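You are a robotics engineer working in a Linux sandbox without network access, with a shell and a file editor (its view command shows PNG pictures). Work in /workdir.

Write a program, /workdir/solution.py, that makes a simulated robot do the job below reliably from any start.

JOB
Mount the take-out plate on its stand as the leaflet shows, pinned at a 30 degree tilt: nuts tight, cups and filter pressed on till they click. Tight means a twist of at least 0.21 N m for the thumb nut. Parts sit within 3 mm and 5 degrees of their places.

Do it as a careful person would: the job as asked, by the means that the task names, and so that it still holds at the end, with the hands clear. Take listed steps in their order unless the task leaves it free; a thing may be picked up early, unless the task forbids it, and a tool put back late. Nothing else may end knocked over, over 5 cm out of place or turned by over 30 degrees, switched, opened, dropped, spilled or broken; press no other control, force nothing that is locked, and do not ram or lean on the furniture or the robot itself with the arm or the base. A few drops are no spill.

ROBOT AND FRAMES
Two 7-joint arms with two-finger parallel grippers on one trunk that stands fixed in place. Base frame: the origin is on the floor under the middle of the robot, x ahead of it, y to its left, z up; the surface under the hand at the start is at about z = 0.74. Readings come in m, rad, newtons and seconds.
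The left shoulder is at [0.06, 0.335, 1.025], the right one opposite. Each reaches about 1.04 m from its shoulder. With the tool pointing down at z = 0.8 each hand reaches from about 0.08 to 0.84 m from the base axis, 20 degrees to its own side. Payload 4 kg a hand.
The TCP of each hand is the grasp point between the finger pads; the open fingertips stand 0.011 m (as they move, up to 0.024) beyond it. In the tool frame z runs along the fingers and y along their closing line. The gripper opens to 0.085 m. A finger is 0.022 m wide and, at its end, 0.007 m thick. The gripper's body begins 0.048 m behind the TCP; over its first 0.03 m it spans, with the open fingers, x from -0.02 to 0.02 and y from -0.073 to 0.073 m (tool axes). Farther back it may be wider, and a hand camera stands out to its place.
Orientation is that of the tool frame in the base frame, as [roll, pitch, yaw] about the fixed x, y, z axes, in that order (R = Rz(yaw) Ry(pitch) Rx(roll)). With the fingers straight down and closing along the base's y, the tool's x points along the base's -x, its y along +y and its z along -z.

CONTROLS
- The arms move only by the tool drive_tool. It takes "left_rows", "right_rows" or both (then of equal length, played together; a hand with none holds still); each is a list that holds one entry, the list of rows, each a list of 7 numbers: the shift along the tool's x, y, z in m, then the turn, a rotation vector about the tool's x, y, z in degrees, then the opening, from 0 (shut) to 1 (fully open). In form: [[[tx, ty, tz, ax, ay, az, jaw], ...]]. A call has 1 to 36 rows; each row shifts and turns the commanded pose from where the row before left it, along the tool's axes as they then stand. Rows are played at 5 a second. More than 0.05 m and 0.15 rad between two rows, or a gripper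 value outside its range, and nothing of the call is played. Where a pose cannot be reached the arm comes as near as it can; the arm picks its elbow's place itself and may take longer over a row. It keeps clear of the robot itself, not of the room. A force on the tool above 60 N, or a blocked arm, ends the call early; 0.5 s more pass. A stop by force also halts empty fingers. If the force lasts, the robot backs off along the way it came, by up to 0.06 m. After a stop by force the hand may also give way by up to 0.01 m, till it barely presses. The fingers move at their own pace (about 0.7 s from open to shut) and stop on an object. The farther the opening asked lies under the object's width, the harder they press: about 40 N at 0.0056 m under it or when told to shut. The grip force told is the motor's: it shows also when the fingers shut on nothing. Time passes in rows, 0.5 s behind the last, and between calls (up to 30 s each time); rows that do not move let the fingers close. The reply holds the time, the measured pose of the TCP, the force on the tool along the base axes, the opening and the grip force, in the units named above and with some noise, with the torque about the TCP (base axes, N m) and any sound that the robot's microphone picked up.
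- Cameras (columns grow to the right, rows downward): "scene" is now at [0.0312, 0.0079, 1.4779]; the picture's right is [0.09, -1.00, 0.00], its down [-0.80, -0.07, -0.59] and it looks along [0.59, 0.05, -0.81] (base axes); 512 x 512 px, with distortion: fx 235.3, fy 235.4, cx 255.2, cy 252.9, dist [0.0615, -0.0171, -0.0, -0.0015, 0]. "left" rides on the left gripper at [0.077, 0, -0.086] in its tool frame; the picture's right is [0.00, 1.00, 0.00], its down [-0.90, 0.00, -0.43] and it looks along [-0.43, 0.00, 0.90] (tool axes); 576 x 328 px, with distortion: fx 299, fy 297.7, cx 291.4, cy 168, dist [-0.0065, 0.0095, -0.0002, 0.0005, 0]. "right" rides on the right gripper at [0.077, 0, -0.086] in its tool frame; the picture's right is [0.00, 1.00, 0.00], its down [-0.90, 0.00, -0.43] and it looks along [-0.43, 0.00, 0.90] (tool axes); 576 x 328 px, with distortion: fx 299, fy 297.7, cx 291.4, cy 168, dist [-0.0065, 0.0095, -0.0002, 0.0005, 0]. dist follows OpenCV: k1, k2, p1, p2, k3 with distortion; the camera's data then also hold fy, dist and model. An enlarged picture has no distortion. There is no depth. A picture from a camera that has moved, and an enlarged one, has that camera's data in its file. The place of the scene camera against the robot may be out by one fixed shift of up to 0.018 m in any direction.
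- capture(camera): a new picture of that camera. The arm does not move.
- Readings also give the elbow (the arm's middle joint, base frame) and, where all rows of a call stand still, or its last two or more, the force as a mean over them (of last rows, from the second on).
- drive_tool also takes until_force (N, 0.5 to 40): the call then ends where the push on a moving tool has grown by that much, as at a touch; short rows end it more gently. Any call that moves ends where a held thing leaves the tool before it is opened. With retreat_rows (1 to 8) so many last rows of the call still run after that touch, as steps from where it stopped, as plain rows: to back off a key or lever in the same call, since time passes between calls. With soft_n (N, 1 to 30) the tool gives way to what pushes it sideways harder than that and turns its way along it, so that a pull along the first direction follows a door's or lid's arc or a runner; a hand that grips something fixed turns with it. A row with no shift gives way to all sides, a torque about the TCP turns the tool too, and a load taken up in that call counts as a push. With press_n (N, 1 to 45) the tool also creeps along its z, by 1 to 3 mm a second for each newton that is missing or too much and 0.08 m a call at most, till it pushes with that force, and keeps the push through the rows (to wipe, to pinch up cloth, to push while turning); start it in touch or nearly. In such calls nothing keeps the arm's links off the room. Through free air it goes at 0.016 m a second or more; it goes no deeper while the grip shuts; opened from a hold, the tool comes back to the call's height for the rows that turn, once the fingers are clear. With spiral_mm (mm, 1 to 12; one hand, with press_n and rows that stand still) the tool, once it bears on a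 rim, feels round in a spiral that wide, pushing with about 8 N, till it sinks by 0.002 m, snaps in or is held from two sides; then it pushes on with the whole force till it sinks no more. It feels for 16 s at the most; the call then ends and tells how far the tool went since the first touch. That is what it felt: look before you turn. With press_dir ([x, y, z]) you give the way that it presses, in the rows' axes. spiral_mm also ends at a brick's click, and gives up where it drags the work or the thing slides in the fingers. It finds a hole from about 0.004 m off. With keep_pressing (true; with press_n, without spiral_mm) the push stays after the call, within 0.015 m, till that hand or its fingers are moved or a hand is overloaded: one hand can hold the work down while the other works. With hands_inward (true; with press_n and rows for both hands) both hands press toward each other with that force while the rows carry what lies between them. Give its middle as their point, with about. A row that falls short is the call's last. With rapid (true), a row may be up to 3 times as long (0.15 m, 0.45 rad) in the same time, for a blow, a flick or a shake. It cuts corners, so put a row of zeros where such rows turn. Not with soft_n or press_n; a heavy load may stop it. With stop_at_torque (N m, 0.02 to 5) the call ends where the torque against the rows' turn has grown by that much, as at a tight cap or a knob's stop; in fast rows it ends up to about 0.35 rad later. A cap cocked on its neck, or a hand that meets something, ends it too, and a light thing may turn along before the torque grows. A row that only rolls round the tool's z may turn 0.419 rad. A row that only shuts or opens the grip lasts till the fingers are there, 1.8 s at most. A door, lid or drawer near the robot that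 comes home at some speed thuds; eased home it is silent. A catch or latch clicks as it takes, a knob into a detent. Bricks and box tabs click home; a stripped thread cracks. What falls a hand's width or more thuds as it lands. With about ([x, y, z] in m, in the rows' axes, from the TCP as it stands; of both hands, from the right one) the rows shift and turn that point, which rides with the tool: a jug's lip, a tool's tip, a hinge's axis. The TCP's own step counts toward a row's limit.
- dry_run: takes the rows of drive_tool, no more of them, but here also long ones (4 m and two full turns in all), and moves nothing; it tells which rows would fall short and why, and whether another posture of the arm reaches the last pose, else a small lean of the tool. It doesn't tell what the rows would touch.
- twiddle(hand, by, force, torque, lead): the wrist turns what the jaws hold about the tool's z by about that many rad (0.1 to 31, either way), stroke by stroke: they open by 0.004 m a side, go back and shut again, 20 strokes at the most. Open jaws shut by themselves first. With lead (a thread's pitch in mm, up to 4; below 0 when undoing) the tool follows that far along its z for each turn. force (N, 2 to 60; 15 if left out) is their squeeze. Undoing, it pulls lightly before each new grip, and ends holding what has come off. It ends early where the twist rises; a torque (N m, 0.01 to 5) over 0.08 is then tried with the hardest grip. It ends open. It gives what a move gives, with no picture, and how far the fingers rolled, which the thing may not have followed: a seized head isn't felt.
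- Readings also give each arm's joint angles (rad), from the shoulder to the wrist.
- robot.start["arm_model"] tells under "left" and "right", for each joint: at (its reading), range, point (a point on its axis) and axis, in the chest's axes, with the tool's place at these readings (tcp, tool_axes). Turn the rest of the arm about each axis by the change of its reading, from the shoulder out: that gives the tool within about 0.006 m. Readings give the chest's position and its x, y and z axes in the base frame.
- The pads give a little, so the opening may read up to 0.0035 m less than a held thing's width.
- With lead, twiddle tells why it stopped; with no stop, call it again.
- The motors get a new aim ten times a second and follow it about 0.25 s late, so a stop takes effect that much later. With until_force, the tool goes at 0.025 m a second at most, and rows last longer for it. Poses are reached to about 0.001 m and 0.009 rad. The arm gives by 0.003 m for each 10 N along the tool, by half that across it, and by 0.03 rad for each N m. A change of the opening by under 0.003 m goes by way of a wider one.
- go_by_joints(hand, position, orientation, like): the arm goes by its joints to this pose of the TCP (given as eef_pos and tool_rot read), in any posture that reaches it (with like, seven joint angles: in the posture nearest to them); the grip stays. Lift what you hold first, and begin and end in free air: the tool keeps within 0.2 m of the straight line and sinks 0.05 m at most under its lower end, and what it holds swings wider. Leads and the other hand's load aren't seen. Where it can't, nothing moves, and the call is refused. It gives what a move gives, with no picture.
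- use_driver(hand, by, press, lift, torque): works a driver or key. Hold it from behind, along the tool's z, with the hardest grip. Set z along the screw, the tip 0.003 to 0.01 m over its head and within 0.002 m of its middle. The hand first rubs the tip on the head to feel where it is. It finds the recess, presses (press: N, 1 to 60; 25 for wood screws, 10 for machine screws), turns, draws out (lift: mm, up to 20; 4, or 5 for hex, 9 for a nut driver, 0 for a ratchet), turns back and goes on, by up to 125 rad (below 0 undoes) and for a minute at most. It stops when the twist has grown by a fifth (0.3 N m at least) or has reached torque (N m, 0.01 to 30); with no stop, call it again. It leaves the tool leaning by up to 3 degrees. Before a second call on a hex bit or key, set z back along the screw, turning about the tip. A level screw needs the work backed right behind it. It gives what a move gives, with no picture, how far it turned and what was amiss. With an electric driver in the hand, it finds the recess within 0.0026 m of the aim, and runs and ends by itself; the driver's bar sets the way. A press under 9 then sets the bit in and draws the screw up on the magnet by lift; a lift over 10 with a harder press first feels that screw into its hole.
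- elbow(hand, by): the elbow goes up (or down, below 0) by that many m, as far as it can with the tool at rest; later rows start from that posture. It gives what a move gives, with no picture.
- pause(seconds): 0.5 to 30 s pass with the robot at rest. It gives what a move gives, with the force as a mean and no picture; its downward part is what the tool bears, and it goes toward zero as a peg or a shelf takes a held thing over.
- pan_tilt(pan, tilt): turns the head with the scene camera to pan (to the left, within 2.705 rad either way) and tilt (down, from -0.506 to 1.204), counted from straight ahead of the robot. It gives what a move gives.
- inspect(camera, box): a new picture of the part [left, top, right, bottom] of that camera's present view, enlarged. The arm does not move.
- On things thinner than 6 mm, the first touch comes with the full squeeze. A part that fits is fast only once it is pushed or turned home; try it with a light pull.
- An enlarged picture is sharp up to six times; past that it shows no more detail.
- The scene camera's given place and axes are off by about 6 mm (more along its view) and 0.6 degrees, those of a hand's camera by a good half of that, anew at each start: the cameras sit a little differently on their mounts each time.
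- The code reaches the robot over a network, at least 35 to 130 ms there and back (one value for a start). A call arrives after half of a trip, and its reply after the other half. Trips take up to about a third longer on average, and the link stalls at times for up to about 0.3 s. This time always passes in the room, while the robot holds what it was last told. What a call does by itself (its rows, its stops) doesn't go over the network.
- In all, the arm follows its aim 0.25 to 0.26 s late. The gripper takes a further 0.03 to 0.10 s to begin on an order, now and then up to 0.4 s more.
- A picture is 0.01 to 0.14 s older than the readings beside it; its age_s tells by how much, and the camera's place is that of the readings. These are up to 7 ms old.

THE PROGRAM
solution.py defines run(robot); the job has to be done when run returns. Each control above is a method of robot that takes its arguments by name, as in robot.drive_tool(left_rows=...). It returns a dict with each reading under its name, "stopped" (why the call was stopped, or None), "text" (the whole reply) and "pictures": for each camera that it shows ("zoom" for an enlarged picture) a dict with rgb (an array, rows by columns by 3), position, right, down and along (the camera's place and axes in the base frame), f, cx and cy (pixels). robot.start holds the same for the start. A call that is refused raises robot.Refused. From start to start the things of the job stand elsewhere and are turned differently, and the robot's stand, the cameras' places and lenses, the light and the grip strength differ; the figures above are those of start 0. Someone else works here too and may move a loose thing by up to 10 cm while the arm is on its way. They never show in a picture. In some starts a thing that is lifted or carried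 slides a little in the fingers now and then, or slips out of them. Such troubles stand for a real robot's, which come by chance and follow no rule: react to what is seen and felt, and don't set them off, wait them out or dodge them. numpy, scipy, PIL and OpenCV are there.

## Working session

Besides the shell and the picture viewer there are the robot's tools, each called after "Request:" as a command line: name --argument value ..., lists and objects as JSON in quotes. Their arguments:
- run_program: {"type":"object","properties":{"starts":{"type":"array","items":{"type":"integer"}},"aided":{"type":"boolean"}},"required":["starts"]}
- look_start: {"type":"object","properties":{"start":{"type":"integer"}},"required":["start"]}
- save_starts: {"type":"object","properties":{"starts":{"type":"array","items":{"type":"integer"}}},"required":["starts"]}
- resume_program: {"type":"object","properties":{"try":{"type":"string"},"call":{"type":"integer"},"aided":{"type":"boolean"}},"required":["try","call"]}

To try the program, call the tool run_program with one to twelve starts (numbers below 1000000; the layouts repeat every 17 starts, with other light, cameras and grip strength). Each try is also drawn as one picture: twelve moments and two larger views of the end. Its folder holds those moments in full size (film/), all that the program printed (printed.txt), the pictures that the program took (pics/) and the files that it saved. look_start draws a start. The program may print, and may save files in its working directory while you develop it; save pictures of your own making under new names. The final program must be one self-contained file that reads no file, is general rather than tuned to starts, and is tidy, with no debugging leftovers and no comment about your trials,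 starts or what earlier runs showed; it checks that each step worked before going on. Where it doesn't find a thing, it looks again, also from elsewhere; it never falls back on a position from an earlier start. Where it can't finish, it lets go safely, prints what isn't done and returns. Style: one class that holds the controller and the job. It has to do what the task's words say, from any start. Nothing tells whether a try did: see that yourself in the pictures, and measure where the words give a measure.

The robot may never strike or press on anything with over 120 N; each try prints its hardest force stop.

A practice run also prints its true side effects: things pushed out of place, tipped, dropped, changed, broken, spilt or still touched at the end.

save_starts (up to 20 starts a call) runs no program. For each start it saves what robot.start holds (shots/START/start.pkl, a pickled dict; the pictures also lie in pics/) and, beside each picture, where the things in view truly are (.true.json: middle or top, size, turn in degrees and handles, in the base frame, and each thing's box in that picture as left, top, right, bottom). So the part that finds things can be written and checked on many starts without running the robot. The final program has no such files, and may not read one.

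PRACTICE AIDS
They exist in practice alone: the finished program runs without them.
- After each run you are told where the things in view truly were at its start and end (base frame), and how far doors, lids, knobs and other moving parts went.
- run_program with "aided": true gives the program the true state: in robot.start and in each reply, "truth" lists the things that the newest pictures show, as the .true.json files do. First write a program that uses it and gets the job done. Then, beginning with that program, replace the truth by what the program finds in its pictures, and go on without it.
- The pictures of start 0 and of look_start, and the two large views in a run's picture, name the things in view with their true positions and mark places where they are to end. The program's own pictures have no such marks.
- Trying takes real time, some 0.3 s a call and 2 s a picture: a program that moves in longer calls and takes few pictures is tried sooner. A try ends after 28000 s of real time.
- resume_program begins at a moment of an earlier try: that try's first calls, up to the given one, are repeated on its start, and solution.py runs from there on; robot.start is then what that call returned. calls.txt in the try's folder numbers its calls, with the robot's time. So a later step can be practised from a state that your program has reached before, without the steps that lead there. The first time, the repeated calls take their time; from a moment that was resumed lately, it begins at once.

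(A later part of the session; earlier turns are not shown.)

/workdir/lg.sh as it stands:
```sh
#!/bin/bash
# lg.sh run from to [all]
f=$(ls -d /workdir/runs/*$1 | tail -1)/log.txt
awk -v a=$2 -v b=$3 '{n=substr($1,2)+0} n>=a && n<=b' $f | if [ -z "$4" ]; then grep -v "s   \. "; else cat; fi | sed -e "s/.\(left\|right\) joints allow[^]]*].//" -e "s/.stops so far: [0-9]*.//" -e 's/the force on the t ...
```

Request:
run_program --starts '[102,104,105,106,107,109,111,113,114,115,117,118]' --aided true

```text
start 102: the program ran to its end; ended at 1474 s after 518 calls; force stops 0; side effects: none; picture: runs/027_start102/film.png
truly, at the start (base frame, m): take-out plate middle [0.491, 0.375, 0.763], turned 102.0 degrees; locating dowel middle [0.438, -0.393, 0.757], turned 22.0 degrees; locating dowel middle [0.72, -0.21, 0.757], turned -126.0 degrees; index pin middle [0.507, -0.297, 0.75], turned 154.0 degrees; bellows cup middle [0.623, 0.387, 0.763], turned -90.0 degrees; bellows cup middle [0.734, 0.405, 0.75], turned 96.0 degrees; bellows cup middle [0.656, 0.307, 0.763], turned 101.0 degrees; bellows cup middle [0.808, 0.242, 0.753], turned 85.0 degrees; bellows cup middle [0.602, 0.225, 0.75], turned 9.0 degrees; bellows cup middle [0.693, 0.19, 0.753], turned 159.0 degrees; thumb nut middle [0.614, -0.265, 0.748], turned 172.0 degrees; thumb nut middle [0.726, -0.449, 0.748], turned -11.0 degrees; vacuum filter middle [0.541, -0.427, 0.754], turned -139.0 degrees; plate rest middle [0.504, 0.343, 0.746], turned -90.0 degrees; tilt cradle middle [0.6, 0.002, 0.833], turned to -0.0 degrees (shut 0.0, open 60.0); cup board middle [0.653, 0.327, 0.749], turned -90.0 degrees
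truly, at the end (base frame, m): take-out plate middle [0.596, 0.0, 0.841], turned 90.0 degrees; locating dowel middle [0.598, -0.073, 0.837], turned -9.0 degrees; index pin middle [0.552, -0.169, 0.807], turned 8.0 degrees; bellows cup middle [0.588, 0.103, 0.853], turned -157.0 degrees; bellows cup middle [0.619, 0.103, 0.871], turned -56.0 degrees; bellows cup middle [0.558, 0.103, 0.836], turned -7.0 degrees; bellows cup middle [0.619, -0.103, 0.871], turned -39.0 degrees; bellows cup middle [0.558, -0.103, 0.836], turned 55.0 degrees; bellows cup middle [0.589, -0.103, 0.853], turned 85.0 degrees; thumb nut middle [0.594, 0.042, 0.846], turned -126.0 degrees; thumb nut middle [0.594, -0.042, 0.846], turned 62.0 degrees; vacuum filter middle [0.588, 0.0, 0.854], turned -92.0 degrees
truly, parts that move: tilt cradle turns from 0 (shut) to 60 (open) degrees: -0 at the start, -0 to 30.1 on the way, 30 at the end
The plate is mounted.

start 104: the program ran to its end; ended at 1533 s after 450 calls; force stops 0; side effects: none; picture: runs/027_start104/film.png
truly, at the start (base frame, m): take-out plate middle [0.607, -0.17, 0.763], turned -134.0 degrees; locating dowel middle [0.128, -0.828, 0.757], turned 57.0 degrees; locating dowel middle [0.29, -0.888, 0.757], turned -179.0 degrees; index pin middle [0.319, -0.603, 0.75], turned 145.0 degrees; bellows cup middle [0.783, -0.13, 0.753], turned 14.0 degrees; bellows cup middle [0.797, -0.285, 0.763], turned 154.0 degrees; bellows cup middle [0.699, -0.428, 0.753], turned 52.0 degrees; bellows cup middle [0.664, -0.454, 0.753], turned -15.0 degrees; bellows cup middle [0.726, -0.393, 0.763], turned 36.0 degrees; thumb nut middle [0.385, -0.743, 0.748], turned 145.0 degrees; thumb nut middle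 [0.205, -0.821, 0.748], turned -90.0 degrees; vacuum filter middle [0.149, -0.603, 0.754], turned -122.0 degrees; dowel holder middle [0.29, -0.785, 0.752], turned -135.0 degrees; plate rest middle [0.607, -0.17, 0.746], turned -134.0 degrees; tilt cradle middle [0.496, -0.494, 0.833], turned to -0.0 degrees (shut 0.0, open 60.0)
truly, at the end (base frame, m): take-out plate middle [0.491, -0.493, 0.841], turned -135.0 degrees; locating dowel middle [0.442, -0.546, 0.837], turned -49.0 degrees; index pin middle [0.342, -0.581, 0.807], turned 100.0 degrees; bellows cup middle [0.435, -0.582, 0.871], turned 106.0 degrees; bellows cup middle [0.392, -0.539, 0.836], turned -90.0 degrees; bellows cup middle [0.581, -0.436, 0.871], turned 65.0 degrees; bellows cup middle [0.413, -0.56, 0.853], turned -143.0 degrees; bellows cup middle [0.538, -0.393, 0.836], turned -73.0 degrees; bellows cup middle [0.559, -0.414, 0.853], turned -157.0 degrees; thumb nut middle [0.52, -0.461, 0.846], turned -130.0 degrees; thumb nut middle [0.461, -0.52, 0.846], turned 52.0 degrees; vacuum filter middle [0.486, -0.487, 0.854], turned -30.0 degrees; dowel holder middle [0.29, -0.785, 0.752], turned -135.0 degrees
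truly, parts that move: tilt cradle turns from 0 (shut) to 60 (open) degrees: -0 at the start, -0 to 30.1 on the way, 30 at the end
The plate is mounted.

start 105: the program ran to its end; ended at 1211 s after 433 calls; force stops 0; side effects: none; picture: runs/027_start105/film.png
truly, at the start (base frame, m): take-out plate middle [0.38, 0.374, 0.763], turned -100.0 degrees; locating dowel middle [0.493, -0.359, 0.757], turned 63.0 degrees; locating dowel middle [0.607, -0.209, 0.757], turned -7.0 degrees; index pin middle [0.338, -0.241, 0.75], turned -157.0 degrees; bellows cup middle [0.479, 0.405, 0.753], turned -20.0 degrees; bellows cup middle [0.567, 0.432, 0.753], turned -91.0 degrees; bellows cup middle [0.53, 0.301, 0.763], turned 8.0 degrees; bellows cup middle [0.679, 0.328, 0.753], turned -169.0 degrees; bellows cup middle [0.432, 0.207, 0.753], turned 90.0 degrees; bellows cup middle [0.732, 0.272, 0.753], turned 52.0 degrees; thumb nut middle [0.504, -0.243, 0.748], turned -177.0 degrees; thumb nut middle [0.404, -0.443, 0.748], turned 21.0 degrees; vacuum filter middle [0.319, -0.412, 0.754], turned -132.0 degrees; plate rest middle [0.38, 0.374, 0.746], turned -100.0 degrees; cup board middle [0.555, 0.32, 0.749], turned -90.0 degrees; tilt cradle middle [0.5, 0.002, 0.833], turned to -0.0 degrees (shut 0.0, open 60.0)
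truly, at the end (base frame, m): take-out plate middle [0.496, 0.001, 0.841], turned -90.0 degrees; locating dowel middle [0.498, -0.072, 0.837], turned -86.0 degrees; index pin middle [0.452, -0.169, 0.807], turned 7.0 degrees; bellows cup middle [0.489, 0.104, 0.853], turned -138.0 degrees; bellows cup middle [0.458, 0.104, 0.836], turned 178.0 degrees; bellows cup middle [0.519, 0.104, 0.871], turned 42.0 degrees; bellows cup middle [0.458, -0.102, 0.836], turned 74.0 degrees; bellows cup middle [0.488, -0.103, 0.853], turned 84.0 degrees; bellows cup middle [0.519, -0.102, 0.871], turned -41.0 degrees; thumb nut middle [0.494, -0.042, 0.846], turned -78.0 degrees; thumb nut middle [0.494, 0.042, 0.846], turned 136.0 degrees; vacuum filter middle [0.488, 0.001, 0.854], turned -60.0 degrees
truly, parts that move: tilt cradle turns from 0 (shut) to 60 (open) degrees: -0 at the start, -0 to 30.2 on the way, 30 at the end
The plate is mounted.

start 106: the program ran to its end; ended at 1979 s after 698 calls; force stops 0; side effects: none; picture: runs/027_start106/film.png
truly, at the start (base frame, m): take-out plate middle [0.359, 0.328, 0.763], turned -93.0 degrees; locating dowel middle [0.644, -0.245, 0.757], turned -136.0 degrees; locating dowel middle [0.402, -0.21, 0.757], turned 129.0 degrees; index pin middle [0.439, -0.222, 0.75], turned -171.0 degrees; bellows cup middle [0.54, 0.427, 0.763], turned -102.0 degrees; bellows cup middle [0.719, 0.416, 0.753], turned 23.0 degrees; bellows cup middle [0.552, 0.322, 0.763], turned -130.0 degrees; bellows cup middle [0.606, 0.334, 0.763], turned -84.0 degrees; bellows cup middle [0.487, 0.299, 0.763], turned 151.0 degrees; bellows cup middle [0.595, 0.22, 0.753], turned 157.0 degrees; thumb nut middle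 [0.56, -0.136, 0.748], turned -102.0 degrees; thumb nut middle [0.584, -0.405, 0.748], turned -92.0 degrees; vacuum filter middle [0.477, -0.399, 0.754], turned 8.0 degrees; tilt cradle middle [0.5, 0.052, 0.833], turned to -0.0 degrees (shut 0.0, open 60.0); cup board middle [0.557, 0.362, 0.749], turned -102.0 degrees; plate rest middle [0.378, 0.338, 0.746], turned -95.0 degrees
truly, at the end (base frame, m): take-out plate middle [0.496, 0.05, 0.841], turned -90.0 degrees; locating dowel middle [0.498, 0.123, 0.837], turned 172.0 degrees; index pin middle [0.452, -0.12, 0.807], turned 142.0 degrees; bellows cup middle [0.489, -0.053, 0.853], turned -172.0 degrees; bellows cup middle [0.458, -0.053, 0.836], turned -57.0 degrees; bellows cup middle [0.458, 0.153, 0.836], turned -156.0 degrees; bellows cup middle [0.489, 0.153, 0.854], turned 55.0 degrees; bellows cup middle [0.519, 0.153, 0.871], turned 157.0 degrees; thumb nut middle [0.494, 0.092, 0.846], turned 17.0 degrees; thumb nut middle [0.494, 0.008, 0.846], turned 4.0 degrees; vacuum filter middle [0.488, 0.05, 0.854], turned 97.0 degrees
truly, parts that move: tilt cradle turns from 0 (shut) to 60 (open) degrees: -0 at the start, -0 to 30.2 on the way, 30.1 at the end
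The job is not done: no loose cup is to be seen. Parts not fitted: rear right cup.

start 107: the program ran to its end; ended at 491 s after 203 calls; force stops 0; side effects: none; picture: runs/027_start107/film.png
truly, at the start (base frame, m): take-out plate middle [0.16, 0.605, 0.763], turned -21.0 degrees; locating dowel middle [0.712, 0.356, 0.757], turned 8.0 degrees; locating dowel middle [0.477, 0.295, 0.757], turned 136.0 degrees; index pin middle [0.658, 0.286, 0.75], turned -91.0 degrees; bellows cup middle [0.256, 0.69, 0.753], turned 143.0 degrees; bellows cup middle [0.248, 0.858, 0.753], turned 30.0 degrees; bellows cup middle [0.308, 0.635, 0.753], turned -170.0 degrees; bellows cup middle [0.335, 0.738, 0.763], turned 92.0 degrees; bellows cup middle [0.361, 0.555, 0.753], turned -71.0 degrees; bellows cup middle [0.526, 0.711, 0.753], turned 172.0 degrees; thumb nut middle [0.693, 0.206, 0.748], turned 26.0 degrees; thumb nut middle [0.918, 0.232, 0.748], turned 151.0 degrees; vacuum filter middle [0.744, 0.098, 0.754], turned -161.0 degrees; tilt cradle middle [0.529, 0.461, 0.833], turned to -0.0 degrees (shut 0.0, open 60.0); cup board middle [0.343, 0.725, 0.749], turned -45.0 degrees
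truly, at the end (base frame, m): take-out plate middle [0.528, 0.456, 0.841], turned -45.0 degrees; locating dowel middle [0.712, 0.356, 0.757], turned 8.0 degrees; locating dowel middle [0.477, 0.295, 0.757], turned 136.0 degrees; index pin middle [0.616, 0.306, 0.807], turned -165.0 degrees; bellows cup middle [0.256, 0.69, 0.753], turned 143.0 degrees; bellows cup middle [0.308, 0.635, 0.753], turned -170.0 degrees; bellows cup middle [0.335, 0.738, 0.763], turned 92.0 degrees; bellows cup middle [0.361, 0.555, 0.753], turned -71.0 degrees; thumb nut middle [0.693, 0.206, 0.748], turned 26.0 degrees; thumb nut middle [0.918, 0.232, 0.748], turned 151.0 degrees; vacuum filter middle [0.744, 0.098, 0.754], turned -161.0 degrees; plate rest middle [0.168, 0.622, 0.746], turned -35.0 degrees; cup board middle [0.343, 0.725, 0.749], turned -45.0 degrees
truly, parts that move: tilt cradle turns from 0 (shut) to 60 (open) degrees: -0 at the start, -0 to 30.2 on the way, 29.8 at the end
The job is not done: no loose plate is to be seen. Parts not fitted: plate, left thumb nut, right thumb nut, left dowel, right dowel, filter, middle left cup, front left cup, rear left cup, middle right cup, front right cup, rear right cup.

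start 109: the program ran to its end; ended at 2099 s after 682 calls; force stops 0; side effects: none; picture: runs/027_start109/film.png
truly, at the start (base frame, m): take-out plate middle [0.475, 0.448, 0.763], turned -98.0 degrees; locating dowel middle [0.618, -0.146, 0.757], turned 175.0 degrees; locating dowel middle [0.806, -0.238, 0.757], turned 119.0 degrees; index pin middle [0.464, -0.097, 0.75], turned -160.0 degrees; bellows cup middle [0.634, 0.565, 0.753], turned -130.0 degrees; bellows cup middle [0.838, 0.464, 0.753], turned -60.0 degrees; bellows cup middle [0.592, 0.402, 0.763], turned 152.0 degrees; bellows cup middle [0.758, 0.44, 0.75], turned 73.0 degrees; bellows cup middle [0.629, 0.364, 0.763], turned 43.0 degrees; bellows cup middle [0.744, 0.349, 0.753], turned -56.0 degrees; thumb nut middle [0.558, -0.097, 0.748], turned 144.0 degrees; thumb nut middle [0.574, -0.241, 0.748], turned -3.0 degrees; vacuum filter middle [0.573, -0.312, 0.754], turned 4.0 degrees; plate rest middle [0.475, 0.448, 0.746], turned -98.0 degrees; cup board middle [0.638, 0.393, 0.749], turned -83.0 degrees; tilt cradle middle [0.6, 0.102, 0.833], turned to -0.0 degrees (shut 0.0, open 60.0)
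truly, at the end (base frame, m): take-out plate middle [0.596, 0.099, 0.841], turned 90.0 degrees; index pin middle [0.552, -0.07, 0.807], turned 9.0 degrees; bellows cup middle [0.619, 0.202, 0.871], turned -88.0 degrees; bellows cup middle [0.558, -0.003, 0.836], turned 127.0 degrees; bellows cup middle [0.559, 0.203, 0.836], turned 76.0 degrees; bellows cup middle [0.588, -0.003, 0.853], turned 122.0 degrees; bellows cup middle [0.589, 0.203, 0.854], turned -165.0 degrees; thumb nut middle [0.594, 0.142, 0.846], turned 135.0 degrees; thumb nut middle [0.594, 0.058, 0.846], turned 45.0 degrees; vacuum filter middle [0.588, 0.099, 0.854], turned 67.0 degrees
truly, parts that move: tilt cradle turns from 0 (shut) to 60 (open) degrees: -0 at the start, -0 to 30.1 on the way, 30.1 at the end
The job is not done: no loose cup is to be seen. Parts not fitted: rear right cup.

start 111: the program ran to its end; ended at 1081 s after 393 calls; force stops 0; side effects: none; picture: runs/027_start111/film.png
truly, at the start (base frame, m): take-out plate middle [0.461, 0.351, 0.761], turned -112.0 degrees; locating dowel middle [0.647, -0.126, 0.757], turned 68.0 degrees; locating dowel middle [0.492, -0.007, 0.757], turned 116.0 degrees; index pin middle [0.482, -0.152, 0.75], turned -160.0 degrees; bellows cup middle [0.624, 0.5, 0.763], turned 120.0 degrees; bellows cup middle [0.845, 0.444, 0.753], turned 42.0 degrees; bellows cup middle [0.585, 0.426, 0.763], turned 144.0 degrees; bellows cup middle [0.817, 0.367, 0.753], turned -90.0 degrees; bellows cup middle [0.778, 0.222, 0.753], turned -22.0 degrees; bellows cup middle [0.703, 0.235, 0.753], turned -125.0 degrees; thumb nut middle [0.463, -0.223, 0.748], turned -51.0 degrees; thumb nut middle [0.554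, -0.238, 0.748], turned 52.0 degrees; vacuum filter middle [0.558, -0.373, 0.754], turned 168.0 degrees; tilt cradle middle [0.6, 0.102, 0.833], turned to -0.0 degrees (shut 0.0, open 60.0); plate rest middle [0.474, 0.393, 0.746], turned -103.0 degrees; dowel holder middle [0.66, -0.25, 0.752], turned -90.0 degrees
truly, at the end (base frame, m): take-out plate middle [0.596, 0.1, 0.841], turned 90.0 degrees; locating dowel middle [0.598, 0.027, 0.837], turned 70.0 degrees; locating dowel middle [0.598, 0.173, 0.837], turned 60.0 degrees; index pin middle [0.552, -0.069, 0.807], turned 147.0 degrees; bellows cup middle [0.619, -0.003, 0.871], turned -34.0 degrees; bellows cup middle [0.589, -0.003, 0.853], turned -94.0 degrees; bellows cup middle [0.558, -0.003, 0.836], turned 73.0 degrees; bellows cup middle [0.619, 0.203, 0.871], turned 17.0 degrees; bellows cup middle [0.558, 0.203, 0.836], turned -121.0 degrees; bellows cup middle [0.589, 0.203, 0.853], turned 112.0 degrees; thumb nut middle [0.594, 0.058, 0.846], turned -14.0 degrees; thumb nut middle [0.594, 0.142, 0.846], turned 94.0 degrees; vacuum filter middle [0.588, 0.1, 0.854], turned -114.0 degrees
truly, parts that move: tilt cradle turns from 0 (shut) to 60 (open) degrees: -0 at the start, -0 to 30.1 on the way, 29.9 at the end
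The plate is mounted.

start 113: the program ran to its end; ended at 1174 s after 420 calls; force stops 0; side effects: none; picture: runs/027_start113/film.png
truly, at the start (base frame, m): take-out plate middle [0.495, 0.302, 0.763], turned -83.0 degrees; locating dowel middle [0.458, -0.087, 0.757], turned 164.0 degrees; locating dowel middle [0.583, -0.413, 0.757], turned 42.0 degrees; index pin middle [0.457, -0.185, 0.75], turned 148.0 degrees; bellows cup middle [0.577, 0.491, 0.753], turned -74.0 degrees; bellows cup middle [0.639, 0.466, 0.753], turned -41.0 degrees; bellows cup middle [0.555, 0.329, 0.753], turned 19.0 degrees; bellows cup middle [0.78, 0.326, 0.75], turned 59.0 degrees; bellows cup middle [0.633, 0.27, 0.763], turned -139.0 degrees; bellows cup middle [0.727, 0.159, 0.753], turned -4.0 degrees; thumb nut middle [0.535, -0.284, 0.748], turned -52.0 degrees; thumb nut middle [0.756, -0.41, 0.748], turned 40.0 degrees; vacuum filter middle [0.438, -0.313, 0.754], turned 79.0 degrees; tilt cradle middle [0.6, 0.002, 0.833], turned to -0.0 degrees (shut 0.0, open 60.0); plate rest middle [0.484, 0.325, 0.746], turned -72.0 degrees
truly, at the end (base frame, m): take-out plate middle [0.596, 0.0, 0.841], turned -90.0 degrees; locating dowel middle [0.598, -0.073, 0.837], turned 75.0 degrees; index pin middle [0.552, -0.169, 0.807], turned 3.0 degrees; bellows cup middle [0.589, -0.103, 0.853], turned -76.0 degrees; bellows cup middle [0.619, 0.103, 0.871], turned -139.0 degrees; bellows cup middle [0.589, 0.103, 0.853], turned 71.0 degrees; bellows cup middle [0.558, -0.103, 0.836], turned 70.0 degrees; bellows cup middle [0.558, 0.103, 0.836], turned 113.0 degrees; bellows cup middle [0.619, -0.103, 0.871], turned -80.0 degrees; thumb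 nut middle [0.594, 0.042, 0.846], turned 7.0 degrees; thumb nut middle [0.594, -0.042, 0.846], turned 107.0 degrees; vacuum filter middle [0.588, 0.0, 0.854], turned 106.0 degrees
truly, parts that move: tilt cradle turns from 0 (shut) to 60 (open) degrees: -0 at the start, -0 to 30.1 on the way, 30 at the end
The plate is mounted.

start 114: the program ran to its end; ended at 1423 s after 465 calls; force stops 0; side effects: none; picture: runs/027_start114/film.png
truly, at the start (base frame, m): take-out plate middle [0.389, 0.317, 0.763], turned -101.0 degrees; locating dowel middle [0.7, -0.33, 0.757], turned 3.0 degrees; locating dowel middle [0.648, -0.019, 0.757], turned 23.0 degrees; index pin middle [0.427, -0.184, 0.75], turned -146.0 degrees; bellows cup middle [0.488, 0.374, 0.75], turned -83.0 degrees; bellows cup middle [0.573, 0.509, 0.75], turned 167.0 degrees; bellows cup middle [0.564, 0.355, 0.763], turned 159.0 degrees; bellows cup middle [0.705, 0.322, 0.753], turned -117.0 degrees; bellows cup middle [0.576, 0.287, 0.763], turned 13.0 degrees; bellows cup middle [0.709, 0.25, 0.753], turned -46.0 degrees; thumb nut middle [0.601, -0.15, 0.748], turned -108.0 degrees; thumb nut middle [0.499, -0.443, 0.748], turned 178.0 degrees; vacuum filter middle [0.465, -0.349, 0.754], turned -55.0 degrees; tilt cradle middle [0.55, 0.052, 0.833], turned to -0.0 degrees (shut 0.0, open 60.0); plate rest middle [0.405, 0.297, 0.746], turned -91.0 degrees; cup board middle [0.573, 0.364, 0.749], turned -79.0 degrees
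truly, at the end (base frame, m): take-out plate middle [0.546, 0.05, 0.841], turned 90.0 degrees; locating dowel middle [0.589, -0.456, 0.747], turned -9.0 degrees; locating dowel middle [0.548, 0.123, 0.837], turned 83.0 degrees; index pin middle [0.502, -0.119, 0.807], turned 144.0 degrees; bellows cup middle [0.488, 0.374, 0.75], turned -83.0 degrees; bellows cup middle [0.573, 0.509, 0.75], turned 167.0 degrees; bellows cup middle [0.564, 0.355, 0.763], turned 159.0 degrees; bellows cup middle [0.705, 0.322, 0.753], turned -117.0 degrees; bellows cup middle [0.576, 0.287, 0.763], turned 13.0 degrees; bellows cup middle [0.709, 0.25, 0.753], turned -46.0 degrees; thumb nut middle [0.544, 0.008, 0.846], turned -66.0 degrees; thumb nut middle [0.544, 0.092, 0.846], turned -38.0 degrees; vacuum filter middle [0.465, -0.349, 0.754], turned -55.0 degrees
truly, parts that move: tilt cradle turns from 0 (shut) to 60 (open) degrees: -0 at the start, -0 to 30.1 on the way, 30 at the end
The job is not done: the dowel slipped out of the fingers. Parts not fitted: right dowel, filter, middle left cup, front left cup, rear left cup, middle right cup, front right cup, rear right cup.

start 115: the program ran to its end; ended at 1584 s after 467 calls; force stops 0; side effects: none; picture: runs/027_start115/film.png
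truly, at the start (base frame, m): take-out plate middle [0.666, -0.113, 0.763], turned -136.0 degrees; locating dowel middle [0.536, -0.602, 0.757], turned 120.0 degrees; locating dowel middle [0.49, -0.661, 0.757], turned -50.0 degrees; index pin middle [0.31, -0.596, 0.75], turned 125.0 degrees; bellows cup middle [0.791, -0.103, 0.753], turned 42.0 degrees; bellows cup middle [0.893, -0.403, 0.753], turned 56.0 degrees; bellows cup middle [0.773, -0.178, 0.753], turned -60.0 degrees; bellows cup middle [0.865, -0.382, 0.75], turned 40.0 degrees; bellows cup middle [0.672, -0.27, 0.753], turned -43.0 degrees; bellows cup middle [0.775, -0.358, 0.763], turned 38.0 degrees; thumb nut middle [0.204, -0.551, 0.748], turned -70.0 degrees; thumb nut middle [0.071, -0.674, 0.748], turned 123.0 degrees; tilt cradle middle [0.532, -0.458, 0.833], turned to -0.0 degrees (shut 0.0, open 60.0); dowel holder middle [0.325, -0.75, 0.752], turned -135.0 degrees
truly, at the end (base frame, m): take-out plate middle [0.527, -0.457, 0.841], turned -135.0 degrees; locating dowel middle [0.477, -0.51, 0.837], turned -123.0 degrees; locating dowel middle [0.581, -0.407, 0.837], turned 41.0 degrees; index pin middle [0.377, -0.545, 0.807], turned 99.0 degrees; bellows cup middle [0.573, -0.358, 0.836], turned 111.0 degrees; bellows cup middle [0.47, -0.546, 0.871], turned -126.0 degrees; bellows cup middle [0.595, -0.379, 0.853], turned 25.0 degrees; bellows cup middle [0.427, -0.503, 0.836], turned 160.0 degrees; bellows cup middle [0.616, -0.401, 0.871], turned 104.0 degrees; bellows cup middle [0.449, -0.525, 0.853], turned -53.0 degrees; thumb nut middle [0.556, -0.426, 0.846], turned 62.0 degrees; thumb nut middle [0.496, -0.485, 0.846], turned -99.0 degrees; vacuum filter middle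 [0.521, -0.452, 0.854], turned -81.0 degrees; dowel holder middle [0.325, -0.75, 0.752], turned -135.0 degrees
truly, parts that move: tilt cradle turns from 0 (shut) to 60 (open) degrees: -0 at the start, -0 to 30.1 on the way, 30 at the end
The plate is mounted.

start 117: the program ran to its end; ended at 1149 s after 406 calls; force stops 0; side effects: none; picture: runs/027_start117/film.png
truly, at the start (base frame, m): take-out plate middle [0.47, 0.32, 0.763], turned -83.0 degrees; locating dowel middle [0.656, -0.228, 0.757], turned 36.0 degrees; locating dowel middle [0.581, -0.331, 0.757], turned 11.0 degrees; index pin middle [0.497, -0.254, 0.75], turned -166.0 degrees; bellows cup middle [0.721, 0.465, 0.753], turned 35.0 degrees; bellows cup middle [0.645, 0.444, 0.753], turned 151.0 degrees; bellows cup middle [0.568, 0.36, 0.753], turned -166.0 degrees; bellows cup middle [0.664, 0.372, 0.763], turned 91.0 degrees; bellows cup middle [0.596, 0.302, 0.763], turned -6.0 degrees; bellows cup middle [0.727, 0.193, 0.753], turned -46.0 degrees; thumb nut middle [0.486, -0.193, 0.748], turned -96.0 degrees; thumb nut middle [0.59, -0.396, 0.748], turned -130.0 degrees; vacuum filter middle [0.471, -0.374, 0.754], turned -176.0 degrees; tilt cradle middle [0.6, 0.002, 0.833], turned to -0.0 degrees (shut 0.0, open 60.0); plate rest middle [0.47, 0.32, 0.746], turned -83.0 degrees
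truly, at the end (base frame, m): take-out plate middle [0.596, 0.001, 0.841], turned -90.0 degrees; locating dowel middle [0.598, -0.072, 0.837], turned -140.0 degrees; index pin middle [0.552, -0.169, 0.807], turned 145.0 degrees; bellows cup middle [0.558, -0.102, 0.836], turned -71.0 degrees; bellows cup middle [0.619, 0.104, 0.871], turned -84.0 degrees; bellows cup middle [0.589, 0.104, 0.853], turned 73.0 degrees; bellows cup middle [0.589, -0.102, 0.853], turned 2.0 degrees; bellows cup middle [0.558, 0.103, 0.836], turned -24.0 degrees; bellows cup middle [0.619, -0.102, 0.871], turned -118.0 degrees; thumb nut middle [0.594, 0.042, 0.846], turned -143.0 degrees; thumb nut middle [0.594, -0.042, 0.846], turned -64.0 degrees; vacuum filter middle [0.588, 0.001, 0.854], turned -86.0 degrees
truly, parts that move: tilt cradle turns from 0 (shut) to 60 (open) degrees: -0 at the start, -0 to 30.4 on the way, 30 at the end
The plate is mounted.

start 118: the program ran to its end; ended at 1310 s after 424 calls; force stops 0; side effects: none; picture: runs/027_start118/film.png
truly, at the start (base frame, m): take-out plate middle [0.457, 0.283, 0.763], turned -92.0 degrees; locating dowel middle [0.576, -0.299, 0.757], turned -2.0 degrees; locating dowel middle [0.646, -0.254, 0.757], turned -153.0 degrees; index pin middle [0.53, -0.211, 0.75], turned 151.0 degrees; bellows cup middle [0.693, 0.445, 0.753], turned -61.0 degrees; bellows cup middle [0.88, 0.382, 0.753], turned -119.0 degrees; bellows cup middle [0.586, 0.269, 0.763], turned -77.0 degrees; bellows cup middle [0.588, 0.342, 0.763], turned 18.0 degrees; bellows cup middle [0.599, 0.21, 0.763], turned -77.0 degrees; bellows cup middle [0.707, 0.223, 0.75], turned 111.0 degrees; thumb nut middle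 [0.568, -0.373, 0.748], turned -180.0 degrees; thumb nut middle [0.6, -0.423, 0.748], turned -117.0 degrees; vacuum filter middle [0.487, -0.417, 0.754], turned 49.0 degrees; tilt cradle middle [0.6, 0.002, 0.833], turned to -0.0 degrees (shut 0.0, open 60.0); plate rest middle [0.457, 0.283, 0.746], turned -92.0 degrees; dowel holder middle [0.66, -0.35, 0.752], turned -90.0 degrees
truly, at the end (base frame, m): take-out plate middle [0.596, 0.0, 0.841], turned -90.0 degrees; locating dowel middle [0.598, 0.073, 0.837], turned -20.0 degrees; locating dowel middle [0.598, -0.073, 0.837], turned 34.0 degrees; index pin middle [0.552, -0.169, 0.807], turned 7.0 degrees; bellows cup middle [0.558, -0.103, 0.836], turned -102.0 degrees; bellows cup middle [0.619, -0.103, 0.871], turned 117.0 degrees; bellows cup middle [0.619, 0.103, 0.871], turned 144.0 degrees; bellows cup middle [0.589, 0.103, 0.853], turned -111.0 degrees; bellows cup middle [0.558, 0.103, 0.836], turned -112.0 degrees; bellows cup middle [0.589, -0.103, 0.853], turned -9.0 degrees; thumb nut middle [0.594, 0.042, 0.846], turned -117.0 degrees; thumb nut middle [0.594, -0.042, 0.846], turned -48.0 degrees; vacuum filter middle [0.588, 0.0, 0.854], turned 134.0 degrees
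truly, parts that move: tilt cradle turns from 0 (shut) to 60 (open) degrees: -0 at the start, -0 to 30.1 on the way, 30 at the end
The plate is mounted.
```

```bash
cd /workdir; ./an.sh 027 | uniq -f 3 | grep -v " again \| hold " | cut -c1-215
```

```text
== 027_start102 The plate is mounted.
  #518 1474s FINAL 30.0 pin 0.8/93 pla 0.5/30 nut 0.3/30 nut 0.3/30 dow 0.8/30 dow 0.8/30 fil 1.0/30 cup 1.4/30 cup 0.9/30 cup 0.6/30 cup 0.7/30 cup 0.9/30 cup 0.6/30
  #518 1474s END real 1406 cpu 168 29.6
== 027_start104 The plate is mounted.
  #314 1275s Setback: the cup is no longer where it was.
  #450 1533s FINAL 30.0 pin 0.8/93 pla 1.6/30 nut 0.3/30 nut 0.3/30 dow 146.5/30 dow 0.8/30 fil 1.2/30 cup 1.5/30 cup 0.8/29 cup 0.7/30 cup 1.7/30 cup 1.2/28 cup 1.1/29
  #450 1533s END real 1417 cpu 67 30.07
== 027_start105 The plate is mounted.
  #433 1211s FINAL 30.0 pin 0.8/93 pla 1.1/30 nut 0.3/30 nut 0.3/30 dow 1.3/30 dow 1.3/30 fil 1.4/30 cup 1.2/30 cup 1.4/30 cup 1.2/30 cup 1.4/30 cup 1.4/28 cup 1.2/30
  #433 1211s END real 1124 cpu 64 29.64
== 027_start106 The job is not done: no loose cup is to be seen. Parts not fitted: rear right cup.
  #287 926s ! drive_tool the cup slipped out of the fingers S [-75.2 102.6 165.4]
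  #288 926s LOST [(array([40. , 377.1, 23.]), 0), (array([219. , 366.1, 13.]), 0), (array([-441. , 122.3, -681.]), 180), (array([106. , 284.1, 23.]), 0), (array([95. , 170.1, 13.]), 0)]
  #461 1343s Setback: no loose cup is to be seen.
  #698 1978s FINAL 30.1 pin 0.8/93 pla 0.5/30 nut 0.3/30 nut 0.3/30 dow 0.8/30 dow 146.0/30 fil 1.0/30 cup 0.5/29 cup 0.9/30 cup 0.6/28 cup 0.7/30 cup 0.9/30 cup 35.5/30
  #698 1978s END real 1991 cpu 324 30.1
== 027_start107 , right thumb nut, left dowel, right dowel, filter, middle left cup, front left cup, rear left cup, middle right cup, front right cup, rear right cup.
  #85 221s Setback: the plate did not go home.
  #107 281s ! drive_tool the plate slipped out of the fingers S [-26. 1.1 139.6]
  #108 281s LOST []
  #133 335s Setback: no loose plate is to be seen.
  #203 491s FINAL 29.8 pin 0.7/92 pla 1.6/30 nut 355.6/0 nut 277.3/0 dow 230.1/0 dow 162.5/0 fil 429.7/0 cup 137.3/0 cup 118.5/0 cup 161.6/0 cup 309.5/0 cup 301.6/0 cup 321.0/0
  #203 491s END real 412 cpu 24 30.13
== 027_start109 The job is not done: no loose cup is to be seen. Parts not fitted: rear right cup.
  #374 1289s Setback: the fingers did not close on the part.
  #384 1308s Setback: no hand gets there.
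  #628 1923s Setback: no loose cup is to be seen.
  #682 2099s FINAL 30.1 pin 0.8/93 pla 1.1/30 nut 0.3/30 nut 0.3/30 unseen unseen fil 1.4/30 cup 0.5/31 cup 0.1/30 cup 1.2/30 cup 1.4/29 cup 0.9/27 cup 36.4/29
  #682 2099s END real 1805 cpu 216 30.34
== 027_start111 The plate is mounted.
  #393 1081s FINAL 29.9 pin 0.8/93 pla 0.5/30 nut 0.3/30 nut 0.3/30 dow 0.8/30 dow 0.8/30 fil 1.0/30 cup 0.7/30 cup 0.9/30 cup 0.6/29 cup 0.7/29 cup 0.9/29 cup 0.6/30
  #393 1081s END real 1049 cpu 56 29.95
== 027_start113 The plate is mounted.
  #420 1174s FINAL 30.0 pin 0.8/93 pla 0.5/30 nut 0.3/30 nut 0.3/30 dow 0.8/30 dow 0.8/30 fil 1.0/30 cup 0.7/30 cup 0.9/30 cup 0.6/30 cup 0.7/30 cup 0.9/29 cup 0.6/30
  #420 1174s END real 1081 cpu 63 30.22
== 027_start114 the fingers. Parts not fitted: right dowel, filter, middle left cup, front left cup, rear left cup, middle right cup, front right cup, rear right cup.
  #106 242s ! drive_tool the thumb nut slipped out of the fingers S [-120.9 -120. 70.5]
  #107 242s LOST [(array([-38.3, -222.4, 8.]), 0), (array([-51.5, -493.4, 8.]), 0)]
  #232 861s Setback: the right dowel did not go home.
  #317 1075s ! drive_tool the dowel slipped out of the fingers S [-26.2 -470.8 89.5]
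  #318 1075s LOST [(array([-51.5, -561.4, 7.]), 90)]
  #337 1118s ! drive_tool the dowel slipped out of the fingers S [31.9 -560.3 53.]
  #338 1118s LOST [(array([52.5, -549.5, 18.]), 1)]
  #425 1336s Setback: the right dowel needs ever new grips.
  #444 1386s ! drive_tool the dowel slipped out of the fingers S [-71.1 -501.8 90.6]
  #445 1386s LOST [(array([36.5, -468.5, 7.]), 90)]
  #461 1418s ! drive_tool the dowel slipped out of the fingers S [27.3 -528.1 88.9]
  #462 1418s LOST [(array([38.5, -506.5, 7.]), 90)]
  #465 1423s FINAL 30.0 pin 0.8/93 pla 0.5/30 nut 0.3/30 nut 0.3/30 dow 0.8/30 dow 146.0/30 fil 418.0/0 cup 165.9/0 cup 166.7/0 cup 172.3/0 cup 353.8/0 cup 354.2/0 cup 353.8/0
  #465 1423s END real 1281 cpu 140 29.94
== 027_start115 The plate is mounted.
  #257 1172s Setback: the cup is no longer where it was.
  #467 1584s FINAL 30.0 pin 1.4/93 pla 0.7/30 nut 0.8/30 nut 0.3/30 dow 0.8/30 dow 0.9/30 fil 1.2/30 cup 0.9/29 cup 0.8/30 cup 0.7/29 cup 0.9/29 cup 1.4/29 cup 1.2/30
  #467 1584s END real 1452 cpu 71 30.08
== 027_start117 The plate is mounted.
  #287 935s Setback: the cup is no longer where it was.
  #406 1149s FINAL 30.0 pin 0.8/93 pla 1.1/30 nut 0.3/30 nut 0.3/30 dow 1.3/30 dow 1.3/30 fil 1.4/30 cup 1.2/30 cup 0.9/28 cup 1.2/30 cup 1.2/30 cup 1.4/29 cup 1.2/29
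  #406 1149s END real 1066 cpu 57 29.76
== 027_start118 The plate is mounted.
  #424 1309s FINAL 30.0 pin 0.8/93 pla 0.5/30 nut 0.3/30 nut 0.3/30 dow 0.8/30 dow 0.8/30 fil 1.0/30 cup 0.7/30 cup 0.9/28 cup 0.6/30 cup 0.7/30 cup 0.9/30 cup 0.6/28
  #424 1309s END real 1164 cpu 71 29.79
```

```bash
cd /workdir; ./lg.sh 027_start107 70 110 all | cut -c1-230 | grep -v go_by; echo; ./lg.sh 027_start109 355 630 | cut -c1-170 | grep -v "seated\| in \[\|STEP\| hold \|score -\|score 0.[0-2]"
```

```text
#72 177s examine plate S [-158.3 365.2 22.] tilt 0.1 score 0.76 err [-0.5 -0.1 -1.] truetilt 0 
#72 177s plan left final [inf 4.1] lean 0 part in tool [0. -0. 20.3]
#73 178s . drive l [232. 603.4 897.8] F [-0.1 -0.4 -0.2] gap 63.9 
#75 181s again plate S [-158.3 365.8 22.] tilt 0.2 score 1.02 moved [0.2 0.6 -0. 0.1 0. 0.] err [-0.9 0.3 -1.] truetilt 0 priorerr [-0.5 -0.1 -1.] 
#76 183s . drive l [159.5 604.8 800.8] F [-0.1 -0.1 0.3] gap 63.9 
#77 185s . drive l [159.1 605.4 771.3] F [-0.1 -0.3 0.1] gap 63.9 {'until_force': 6} 
#78 186s . drive l [159.1 605.5 771.4] F [0. 1. 0.3] gap 53.9 
#79 188s . drive l [159.9 604.7 831.7] F [-0.4 -0.1 -4.] gap 53.9 
#80 196s . drive l [501.6 430.2 906.3] F [0.2 0.6 -4.9] gap 53.9 
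#81 196s hold plate S [-36.6 -1.1 158.6] tilt 31.2 score 0.35 moved [-0. 1.1 0.6 8.5 0. -0.] err [0.2 0.1 -5.4] truetilt 30 priorerr [-0.4 0.1 -4.9] 
#82 198s . drive l [511.2 443.1 877.4] F [-0.7 -0.9 0.1] gap 53.9 {'until_force': 5} 
#83 202s . drive l [521. 453.5 853.3] F [-2.6 -0.7 -2.9] gap 53.9 {'until_force': 5} ['stopped in row 17: FORCE
#83 202s in [0.6 0.3 -5.6 0. 0. 0.] 
#84 204s . drive l [521.1 453.6 853.3] F [-5.8 -2.6 4.6] gap 53.9 {'press_n': 12} 
#84 204s in [0.6 0.1 -5.5 0.1 0.1 -0.1] 
#85 221s . drive l [522. 454.4 851.7] F [-5.9 -1.9 3.3] gap 53.9 {'press_n': 12, 'spiral_mm': 4} ['the left tool went since the first touch: [0.0012, 0.0008, -0.0019]']
#85 221s in [0.4 -0.1 -3.5 2.5 1.9 0.1] 
#85 221s Setback: the plate did not go home.
#86 222s . drive l [501.6 431.1 907.1] F [0.7 -0.6 -4.4] gap 53.9 
#87 229s . drive l [160. 606.3 827.9] F [0.6 0.2 -3.6] gap 53.9 
#88 229s hold plate S [-155.9 363.5 79.3] tilt 6.8 score 0.45 moved [-0. 0.7 0.2 6.9 0. -0.2] err [1.1 0.4 -3.2] truetilt 2 priorerr [0.5 0.3 -3.2] 
#89 232s . drive l [158.6 607.6 797.7] F [-0.5 -0.5 -4.9] gap 53.9 {'until_force': 4} 
#90 236s . drive l [158.2 607.3 775.3] F [-0.9 -0.5 -0.5] gap 53.9 {'until_force': 4} ['stopped in row 18: FORCE
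#91 236s . drive l [158.5 607.6 775.3] F [-0.1 0.4 0.4] gap 59.7 
#92 238s . drive l [158.9 607.2 835.6] F [0.2 0. -0.5] gap 59.7 
#94 243s . drive l [191.8 623.8 917.7] F [0. -0.7 0.] gap 85.2 
#97 252s examine plate S [-155.7 363.8 22.1] tilt 0.4 score 0.77 err [0.4 -0.3 -0.8] truetilt 0 
#97 252s plan left final [inf 4.2] lean 0 part in tool [0. -0. 20.3]
#98 254s . drive l [116.4 597.4 908.3] F [-0.5 -0.8 0.2] gap 64.4 
#100 264s again plate S [-156.2 363.8 22.1] tilt 0.5 score 1.01 moved [-0.5 0.2 -0. 0.1 0. 0.] err [0. -0.6 -0.9] truetilt 0 priorerr [0.4 -0.3 -0.8] 
#101 266s . drive l [162.2 604.1 801.2] F [-0.2 1.1 0.4] gap 64.4 
#102 268s . drive l [162. 605. 771.3] F [-0.5 0. 1.4] gap 64.4 {'until_force': 6} 
#103 269s . drive l [161.9 604.5 771.2] F [-0.5 -1.3 0.5] gap 54.1 
#104 271s . drive l [161.9 604.6 831.2] F [-0.5 -0.3 -4.7] gap 54.1 
#105 278s . drive l [500.5 429.8 905.3] F [-0.5 -0.3 -3.6] gap 54.1 
#106 278s hold plate S [-37.3 -0.9 157.] tilt 30.1 score 0.34 moved [-0. -0.3 -0.5 3.7 -0. 0.1] err [1.4 0.5 -6.1] truetilt 30 priorerr [0.4 0.5 -6.6] 
#107 281s ! drive_tool the plate slipped out of the fingers S [-26. 1.1 139.6] [-0.4 0.4 -0.5 2.2 1.4 0.5 -0.4] [] [] None
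#107 281s Setback: the plate slipped out of the fingers.
#108 281s LOST []
#109 282s . drive l [511.2 442.1 879.4] F [0. 0.1 -0.1] gap 6.3 
#110 284s . drive l [487.8 418.8 936.3] F [-0.3 -0.1 0.4] gap 6.3 

#368 1277s examine cup S [143.3 248.6 13.5] tilt 0.0 score 1.17 err [-0.4 -0.3 0.5] truetilt 0 
#368 1277s plan left final [inf 1.6] lean 0 part in tool [0. 0. 34.8]
#371 1284s again cup S [143.4 248.5 13.5] tilt 0.0 score 1.14 moved [-0. -0.1 0. 0. -0. -0.] err [-0.3 -0.4 0.5] truetilt 0 priorerr [-0.4 -0.3 0.5] 
#374 1289s Setback: the fingers did not close on the part.
#384 1308s examine cup S [131.8 155.8 10.1] tilt 89.7 score 1.13 err [-0. -0.1 0.1] truetilt 88 
#384 1308s plan right final [inf inf inf inf inf inf inf inf] lean 15 part in tool [-1.8 0. 44.2]
#384 1308s Setback: no hand gets there.
#390 1328s examine cup S [237.9 364.1 13.5] tilt 0.0 score 1.14 err [0.4 0.1 0.5] truetilt 0 
#390 1328s plan left final [inf 3.1] lean 15 part in tool [-4.8 0. 34.2]
#393 1340s again cup S [238.5 363.9 13.5] tilt 0.0 score 1.18 moved [-0.6 0.1 0. -0. 0. -0.] err [1. -0.1 0.5] truetilt 0 priorerr [0.4 0.1 0.5] 
#453 1472s examine cup S [131.6 155.9 10.1] tilt 89.7 score 1.07 err [-0.3 -0. 0.1] truetilt 88 
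#453 1472s plan right final [inf inf inf inf inf inf inf inf] lean 15 part in tool [-1.8 0. 44.2]
#453 1472s Setback: no hand gets there.
#488 1556s examine cup S [131.5 155.9 10.1] tilt 89.7 score 1.06 err [-0.3 0. 0.1] truetilt 88 
#488 1556s plan right final [inf inf inf inf inf inf inf inf] lean 15 part in tool [-1.8 0. 44.2]
#488 1556s Setback: no hand gets there.
#525 1658s examine cup S [131.5 156. 10.1] tilt 89.8 score 0.91 err [-0.3 0.1 0.] truetilt 88 
#525 1658s plan right final [inf inf inf inf inf inf inf inf] lean 15 part in tool [-1.8 0. 44.2]
#525 1658s Setback: no hand gets there.
#589 1821s examine cup S [131.9 154.6 10.1] tilt 89.8 score 0.74 err [0.1 -1.3 0.1] truetilt 88 
#589 1821s plan right final [inf inf inf inf inf inf inf inf] lean 15 part in tool [-1.8 0. 44.2]
#589 1821s Setback: no hand gets there.
#628 1923s Setback: no loose cup is to be seen.
```

```bash
cd /workdir; ./lg.sh 027_start114 215 465 | cut -c1-190 | grep -v "seated\|STEP\| again \|score -\|score 0.[01]"
```

```text
#220 830s examine dowel S [149.7 -381. 17.] tilt 0.0 score 0.87 err [0.1 -0.5 0.] truetilt 0 
#220 830s plan right final [3.6 inf] lean 0 part in tool [0. 0. 48.5]
#229 849s hold dowel S [-32.3 -70.5 148.8] tilt 29.9 score 0.47 moved [-3.1 0.1 -2.4 0. 0.1 0.] err [2.9 -0.5 -3.4] truetilt 31 priorerr [-0.2 -0.6 -5.8] 
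#231 854s in [0.6 0.5 -22.3 0.1 -0.2 0.] 
#232 861s in [-2.6 -0.1 -11.5 -0. 0.2 -0.1] 
#232 861s Setback: the right dowel did not go home.
#235 869s hold dowel S [-129.8 -340.2 77.3] tilt 0.1 score 0.39 moved [-0. 0. 0. 0. -0. -0.] err [1.1 0.6 -1.3] truetilt 11 priorerr [1.1 0.6 -1.3] 
#246 894s examine dowel S [-132. -379.2 17.1] tilt 179.8 score 0.79 err [-0.6 0.1 0.] truetilt 180 
#246 894s plan right rest [-130. -520. 34.] up -1 [inf inf inf inf 53.7 54.9 inf inf] lean 135 part in tool [-9.4 0. 4.1]
#255 919s hold dowel S [-130.9 -519.9 76.9] tilt 179.9 score 0.64 moved [-0. 0. 0. 0. -0. 0.] err [0.6 0. -0.4] truetilt 180 priorerr [0.6 0. -0.4] 
#267 946s examine dowel S [-129.3 -518.5 17.] tilt 180.0 score 0.81 err [0.2 -0.1 -1.] truetilt 180 
#267 946s plan right rest [50. -550. 34.] up -1 [inf inf inf inf 55.5 56.6 inf inf] lean 135 part in tool [-9.4 0. 4.1]
#276 973s hold dowel S [49.9 -548.8 76.7] tilt 179.8 score 0.62 moved [-0. 0. 0. -0. -0. -0.] err [1.3 -0.1 -0.7] truetilt 180 priorerr [1.3 -0.1 -0.7] 
#288 998s examine dowel S [50.9 -548.3 17.1] tilt 179.8 score 0.67 err [0.5 0.2 -1.] truetilt 180 
#288 998s plan right rest [-70. -490. 34.] up -1 [inf inf inf inf 55.2 59.1 inf inf] lean 135 part in tool [-9.4 0. 4.1]
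#297 1028s hold dowel S [-70.1 -489. 76.4] tilt 179.8 score 0.57 moved [-0. 0. 0. 0. 0. 0.] err [1.4 -0.4 -0.6] truetilt 180 priorerr [1.4 -0.4 -0.6] 
#309 1054s examine dowel S [-69.9 -490.7 17.] tilt 179.9 score 0.78 err [-0.4 -0.3 -1.] truetilt 180 
#309 1054s plan right rest [-10. -430. 34.] up -1 [inf inf inf inf 55.4 56.2 inf inf] lean 135 part in tool [-9.4 0. 4.1]
#317 1075s ! drive_tool the dowel slipped out of the fingers S [-26.2 -470.8 89.5] [-0.6 0.9 -0. 1.4 -0.6 1.3 -0.6] [] [] None
#317 1075s Setback: the dowel slipped out of the fingers.
#318 1075s LOST [(array([-51.5, -561.4, 7.]), 90)]
#326 1088s examine dowel S [-51.3 -562.1 7.1] tilt 90.0 score 0.69 err [0.2 -0.7 0.] truetilt 90 
#326 1088s plan right rest [50. -550. 0.] up 1 [inf inf inf inf 23.4 24.8] lean 60 part in tool [-16.5 0. 33.5]
#335 1114s hold dowel S [49.8 -548.7 76.8] tilt 0.3 score 0.59 moved [0. 0. 0. -0. 0. -0.] err [0.1 -0.5 0.8] truetilt 1 priorerr [0.1 -0.5 0.8] 
#337 1118s ! drive_tool the dowel slipped out of the fingers S [31.9 -560.3 53.] [-1.4 1.3 -0.9 1.9 2.3 -0.2 -0.7] [] [] None
#337 1118s Setback: the dowel slipped out of the fingers.
#338 1118s LOST [(array([52.5, -549.5, 18.]), 1)]
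#348 1136s examine dowel S [89.7 -579.2 17.1] tilt 179.9 score 0.74 err [0.2 0.3 0.] truetilt 180 
#348 1136s plan right rest [-70. -490. 34.] up -1 [inf inf inf inf 54.8 inf inf inf] lean 135 part in tool [-9.4 0. 4.1]
#357 1158s hold dowel S [-70. -489.7 78.3] tilt 179.8 score 0.64 moved [0. 0. -0. 0. -0. 0.] err [1.4 0.5 -0.4] truetilt 180 priorerr [1.4 0.5 -0.4] 
#369 1183s examine dowel S [-69.6 -489.5 17.1] tilt 179.9 score 0.67 err [-0.1 -0.1 -1.] truetilt 180 
#369 1183s plan right rest [-70. -310. 34.] up -1 [inf inf inf inf 57.1 58.2 inf inf] lean 135 part in tool [-9.4 0. 4.1]
#379 1212s hold dowel S [-69.9 -309.3 76.1] tilt 179.8 score 0.65 moved [0. 0. 0. 0. -0. 0.] err [1.3 -0.4 -0.] truetilt 180 priorerr [1.3 -0.4 -0.] 
#391 1236s examine dowel S [-70.4 -308.4 17.] tilt 180.0 score 0.72 err [-0.1 -0. -1.] truetilt 180 
#391 1236s plan right rest [-130. -340. 34.] up -1 [inf inf inf inf 56.1 56.8 inf inf] lean 135 part in tool [-9.4 0. 4.1]
#400 1263s hold dowel S [-131.3 -339.6 76.8] tilt 179.8 score 0.63 moved [-0. 0. 0. 0. 0. -0.] err [0.4 -0.1 -0.1] truetilt 180 priorerr [0.4 -0.1 -0.1] 
#412 1294s examine dowel S [-130.3 -339.3 17.] tilt 179.9 score 0.82 err [0. 0. -1.] truetilt 180 
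#412 1294s plan right rest [50. -550. 34.] up -1 [inf inf inf inf 57.5 58.8 inf inf] lean 135 part in tool [9.4 0. 4.1]
#421 1326s hold dowel S [48.4 -549.7 76.1] tilt 179.8 score 0.65 moved [0. 0. -0. 0. -0. -0.] err [-0.3 -0.5 1.1] truetilt 180 priorerr [-0.3 -0.5 1.1] 
#425 1336s Setback: the right dowel needs ever new grips.
#435 1352s examine dowel S [49.9 -549.5 17.] tilt 179.9 score 0.57 err [0.4 -0. -1.] truetilt 180 
#435 1352s plan right rest [-130. -520. 34.] up -1 [inf inf inf inf 57.2 61.2 inf inf] lean 135 part in tool [9.4 0. 4.1]
#444 1386s ! drive_tool the dowel slipped out of the fingers S [-71.1 -501.8 90.6] [0.3 0.8 0.3 1.7 0.6 1. -2.4] [] [] None
#444 1386s Setback: the dowel slipped out of the fingers.
#445 1386s LOST [(array([36.5, -468.5, 7.]), 90)]
#453 1397s examine dowel S [37.1 -468.8 7.] tilt 90.0 score 0.94 err [0.5 -0.4 0.] truetilt 90 
#453 1397s plan right rest [80. -550. 0.] up 1 [inf inf inf inf 24.4 inf] lean 60 part in tool [-16.5 0. 33.5]
#461 1418s ! drive_tool the dowel slipped out of the fingers S [27.3 -528.1 88.9] [-1. 1. -0.7 1.6 -0.3 0.7 -0.3] [] [] None
#461 1418s Setback: the dowel slipped out of the fingers.
#462 1418s LOST [(array([38.5, -506.5, 7.]), 90)]
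#465 1423s FINAL 30.0 pin 0.8/93 pla 0.5/30 nut 0.3/30 nut 0.3/30 dow 0.8/30 dow 146.0/30 fil 418.0/0 cup 165.9/0 cup 166.7/0 cup 172.3/0 cup 353.8/0 cup 354.2/0 cup 353.8/0
#465 1423s END real 1281 cpu 140
```

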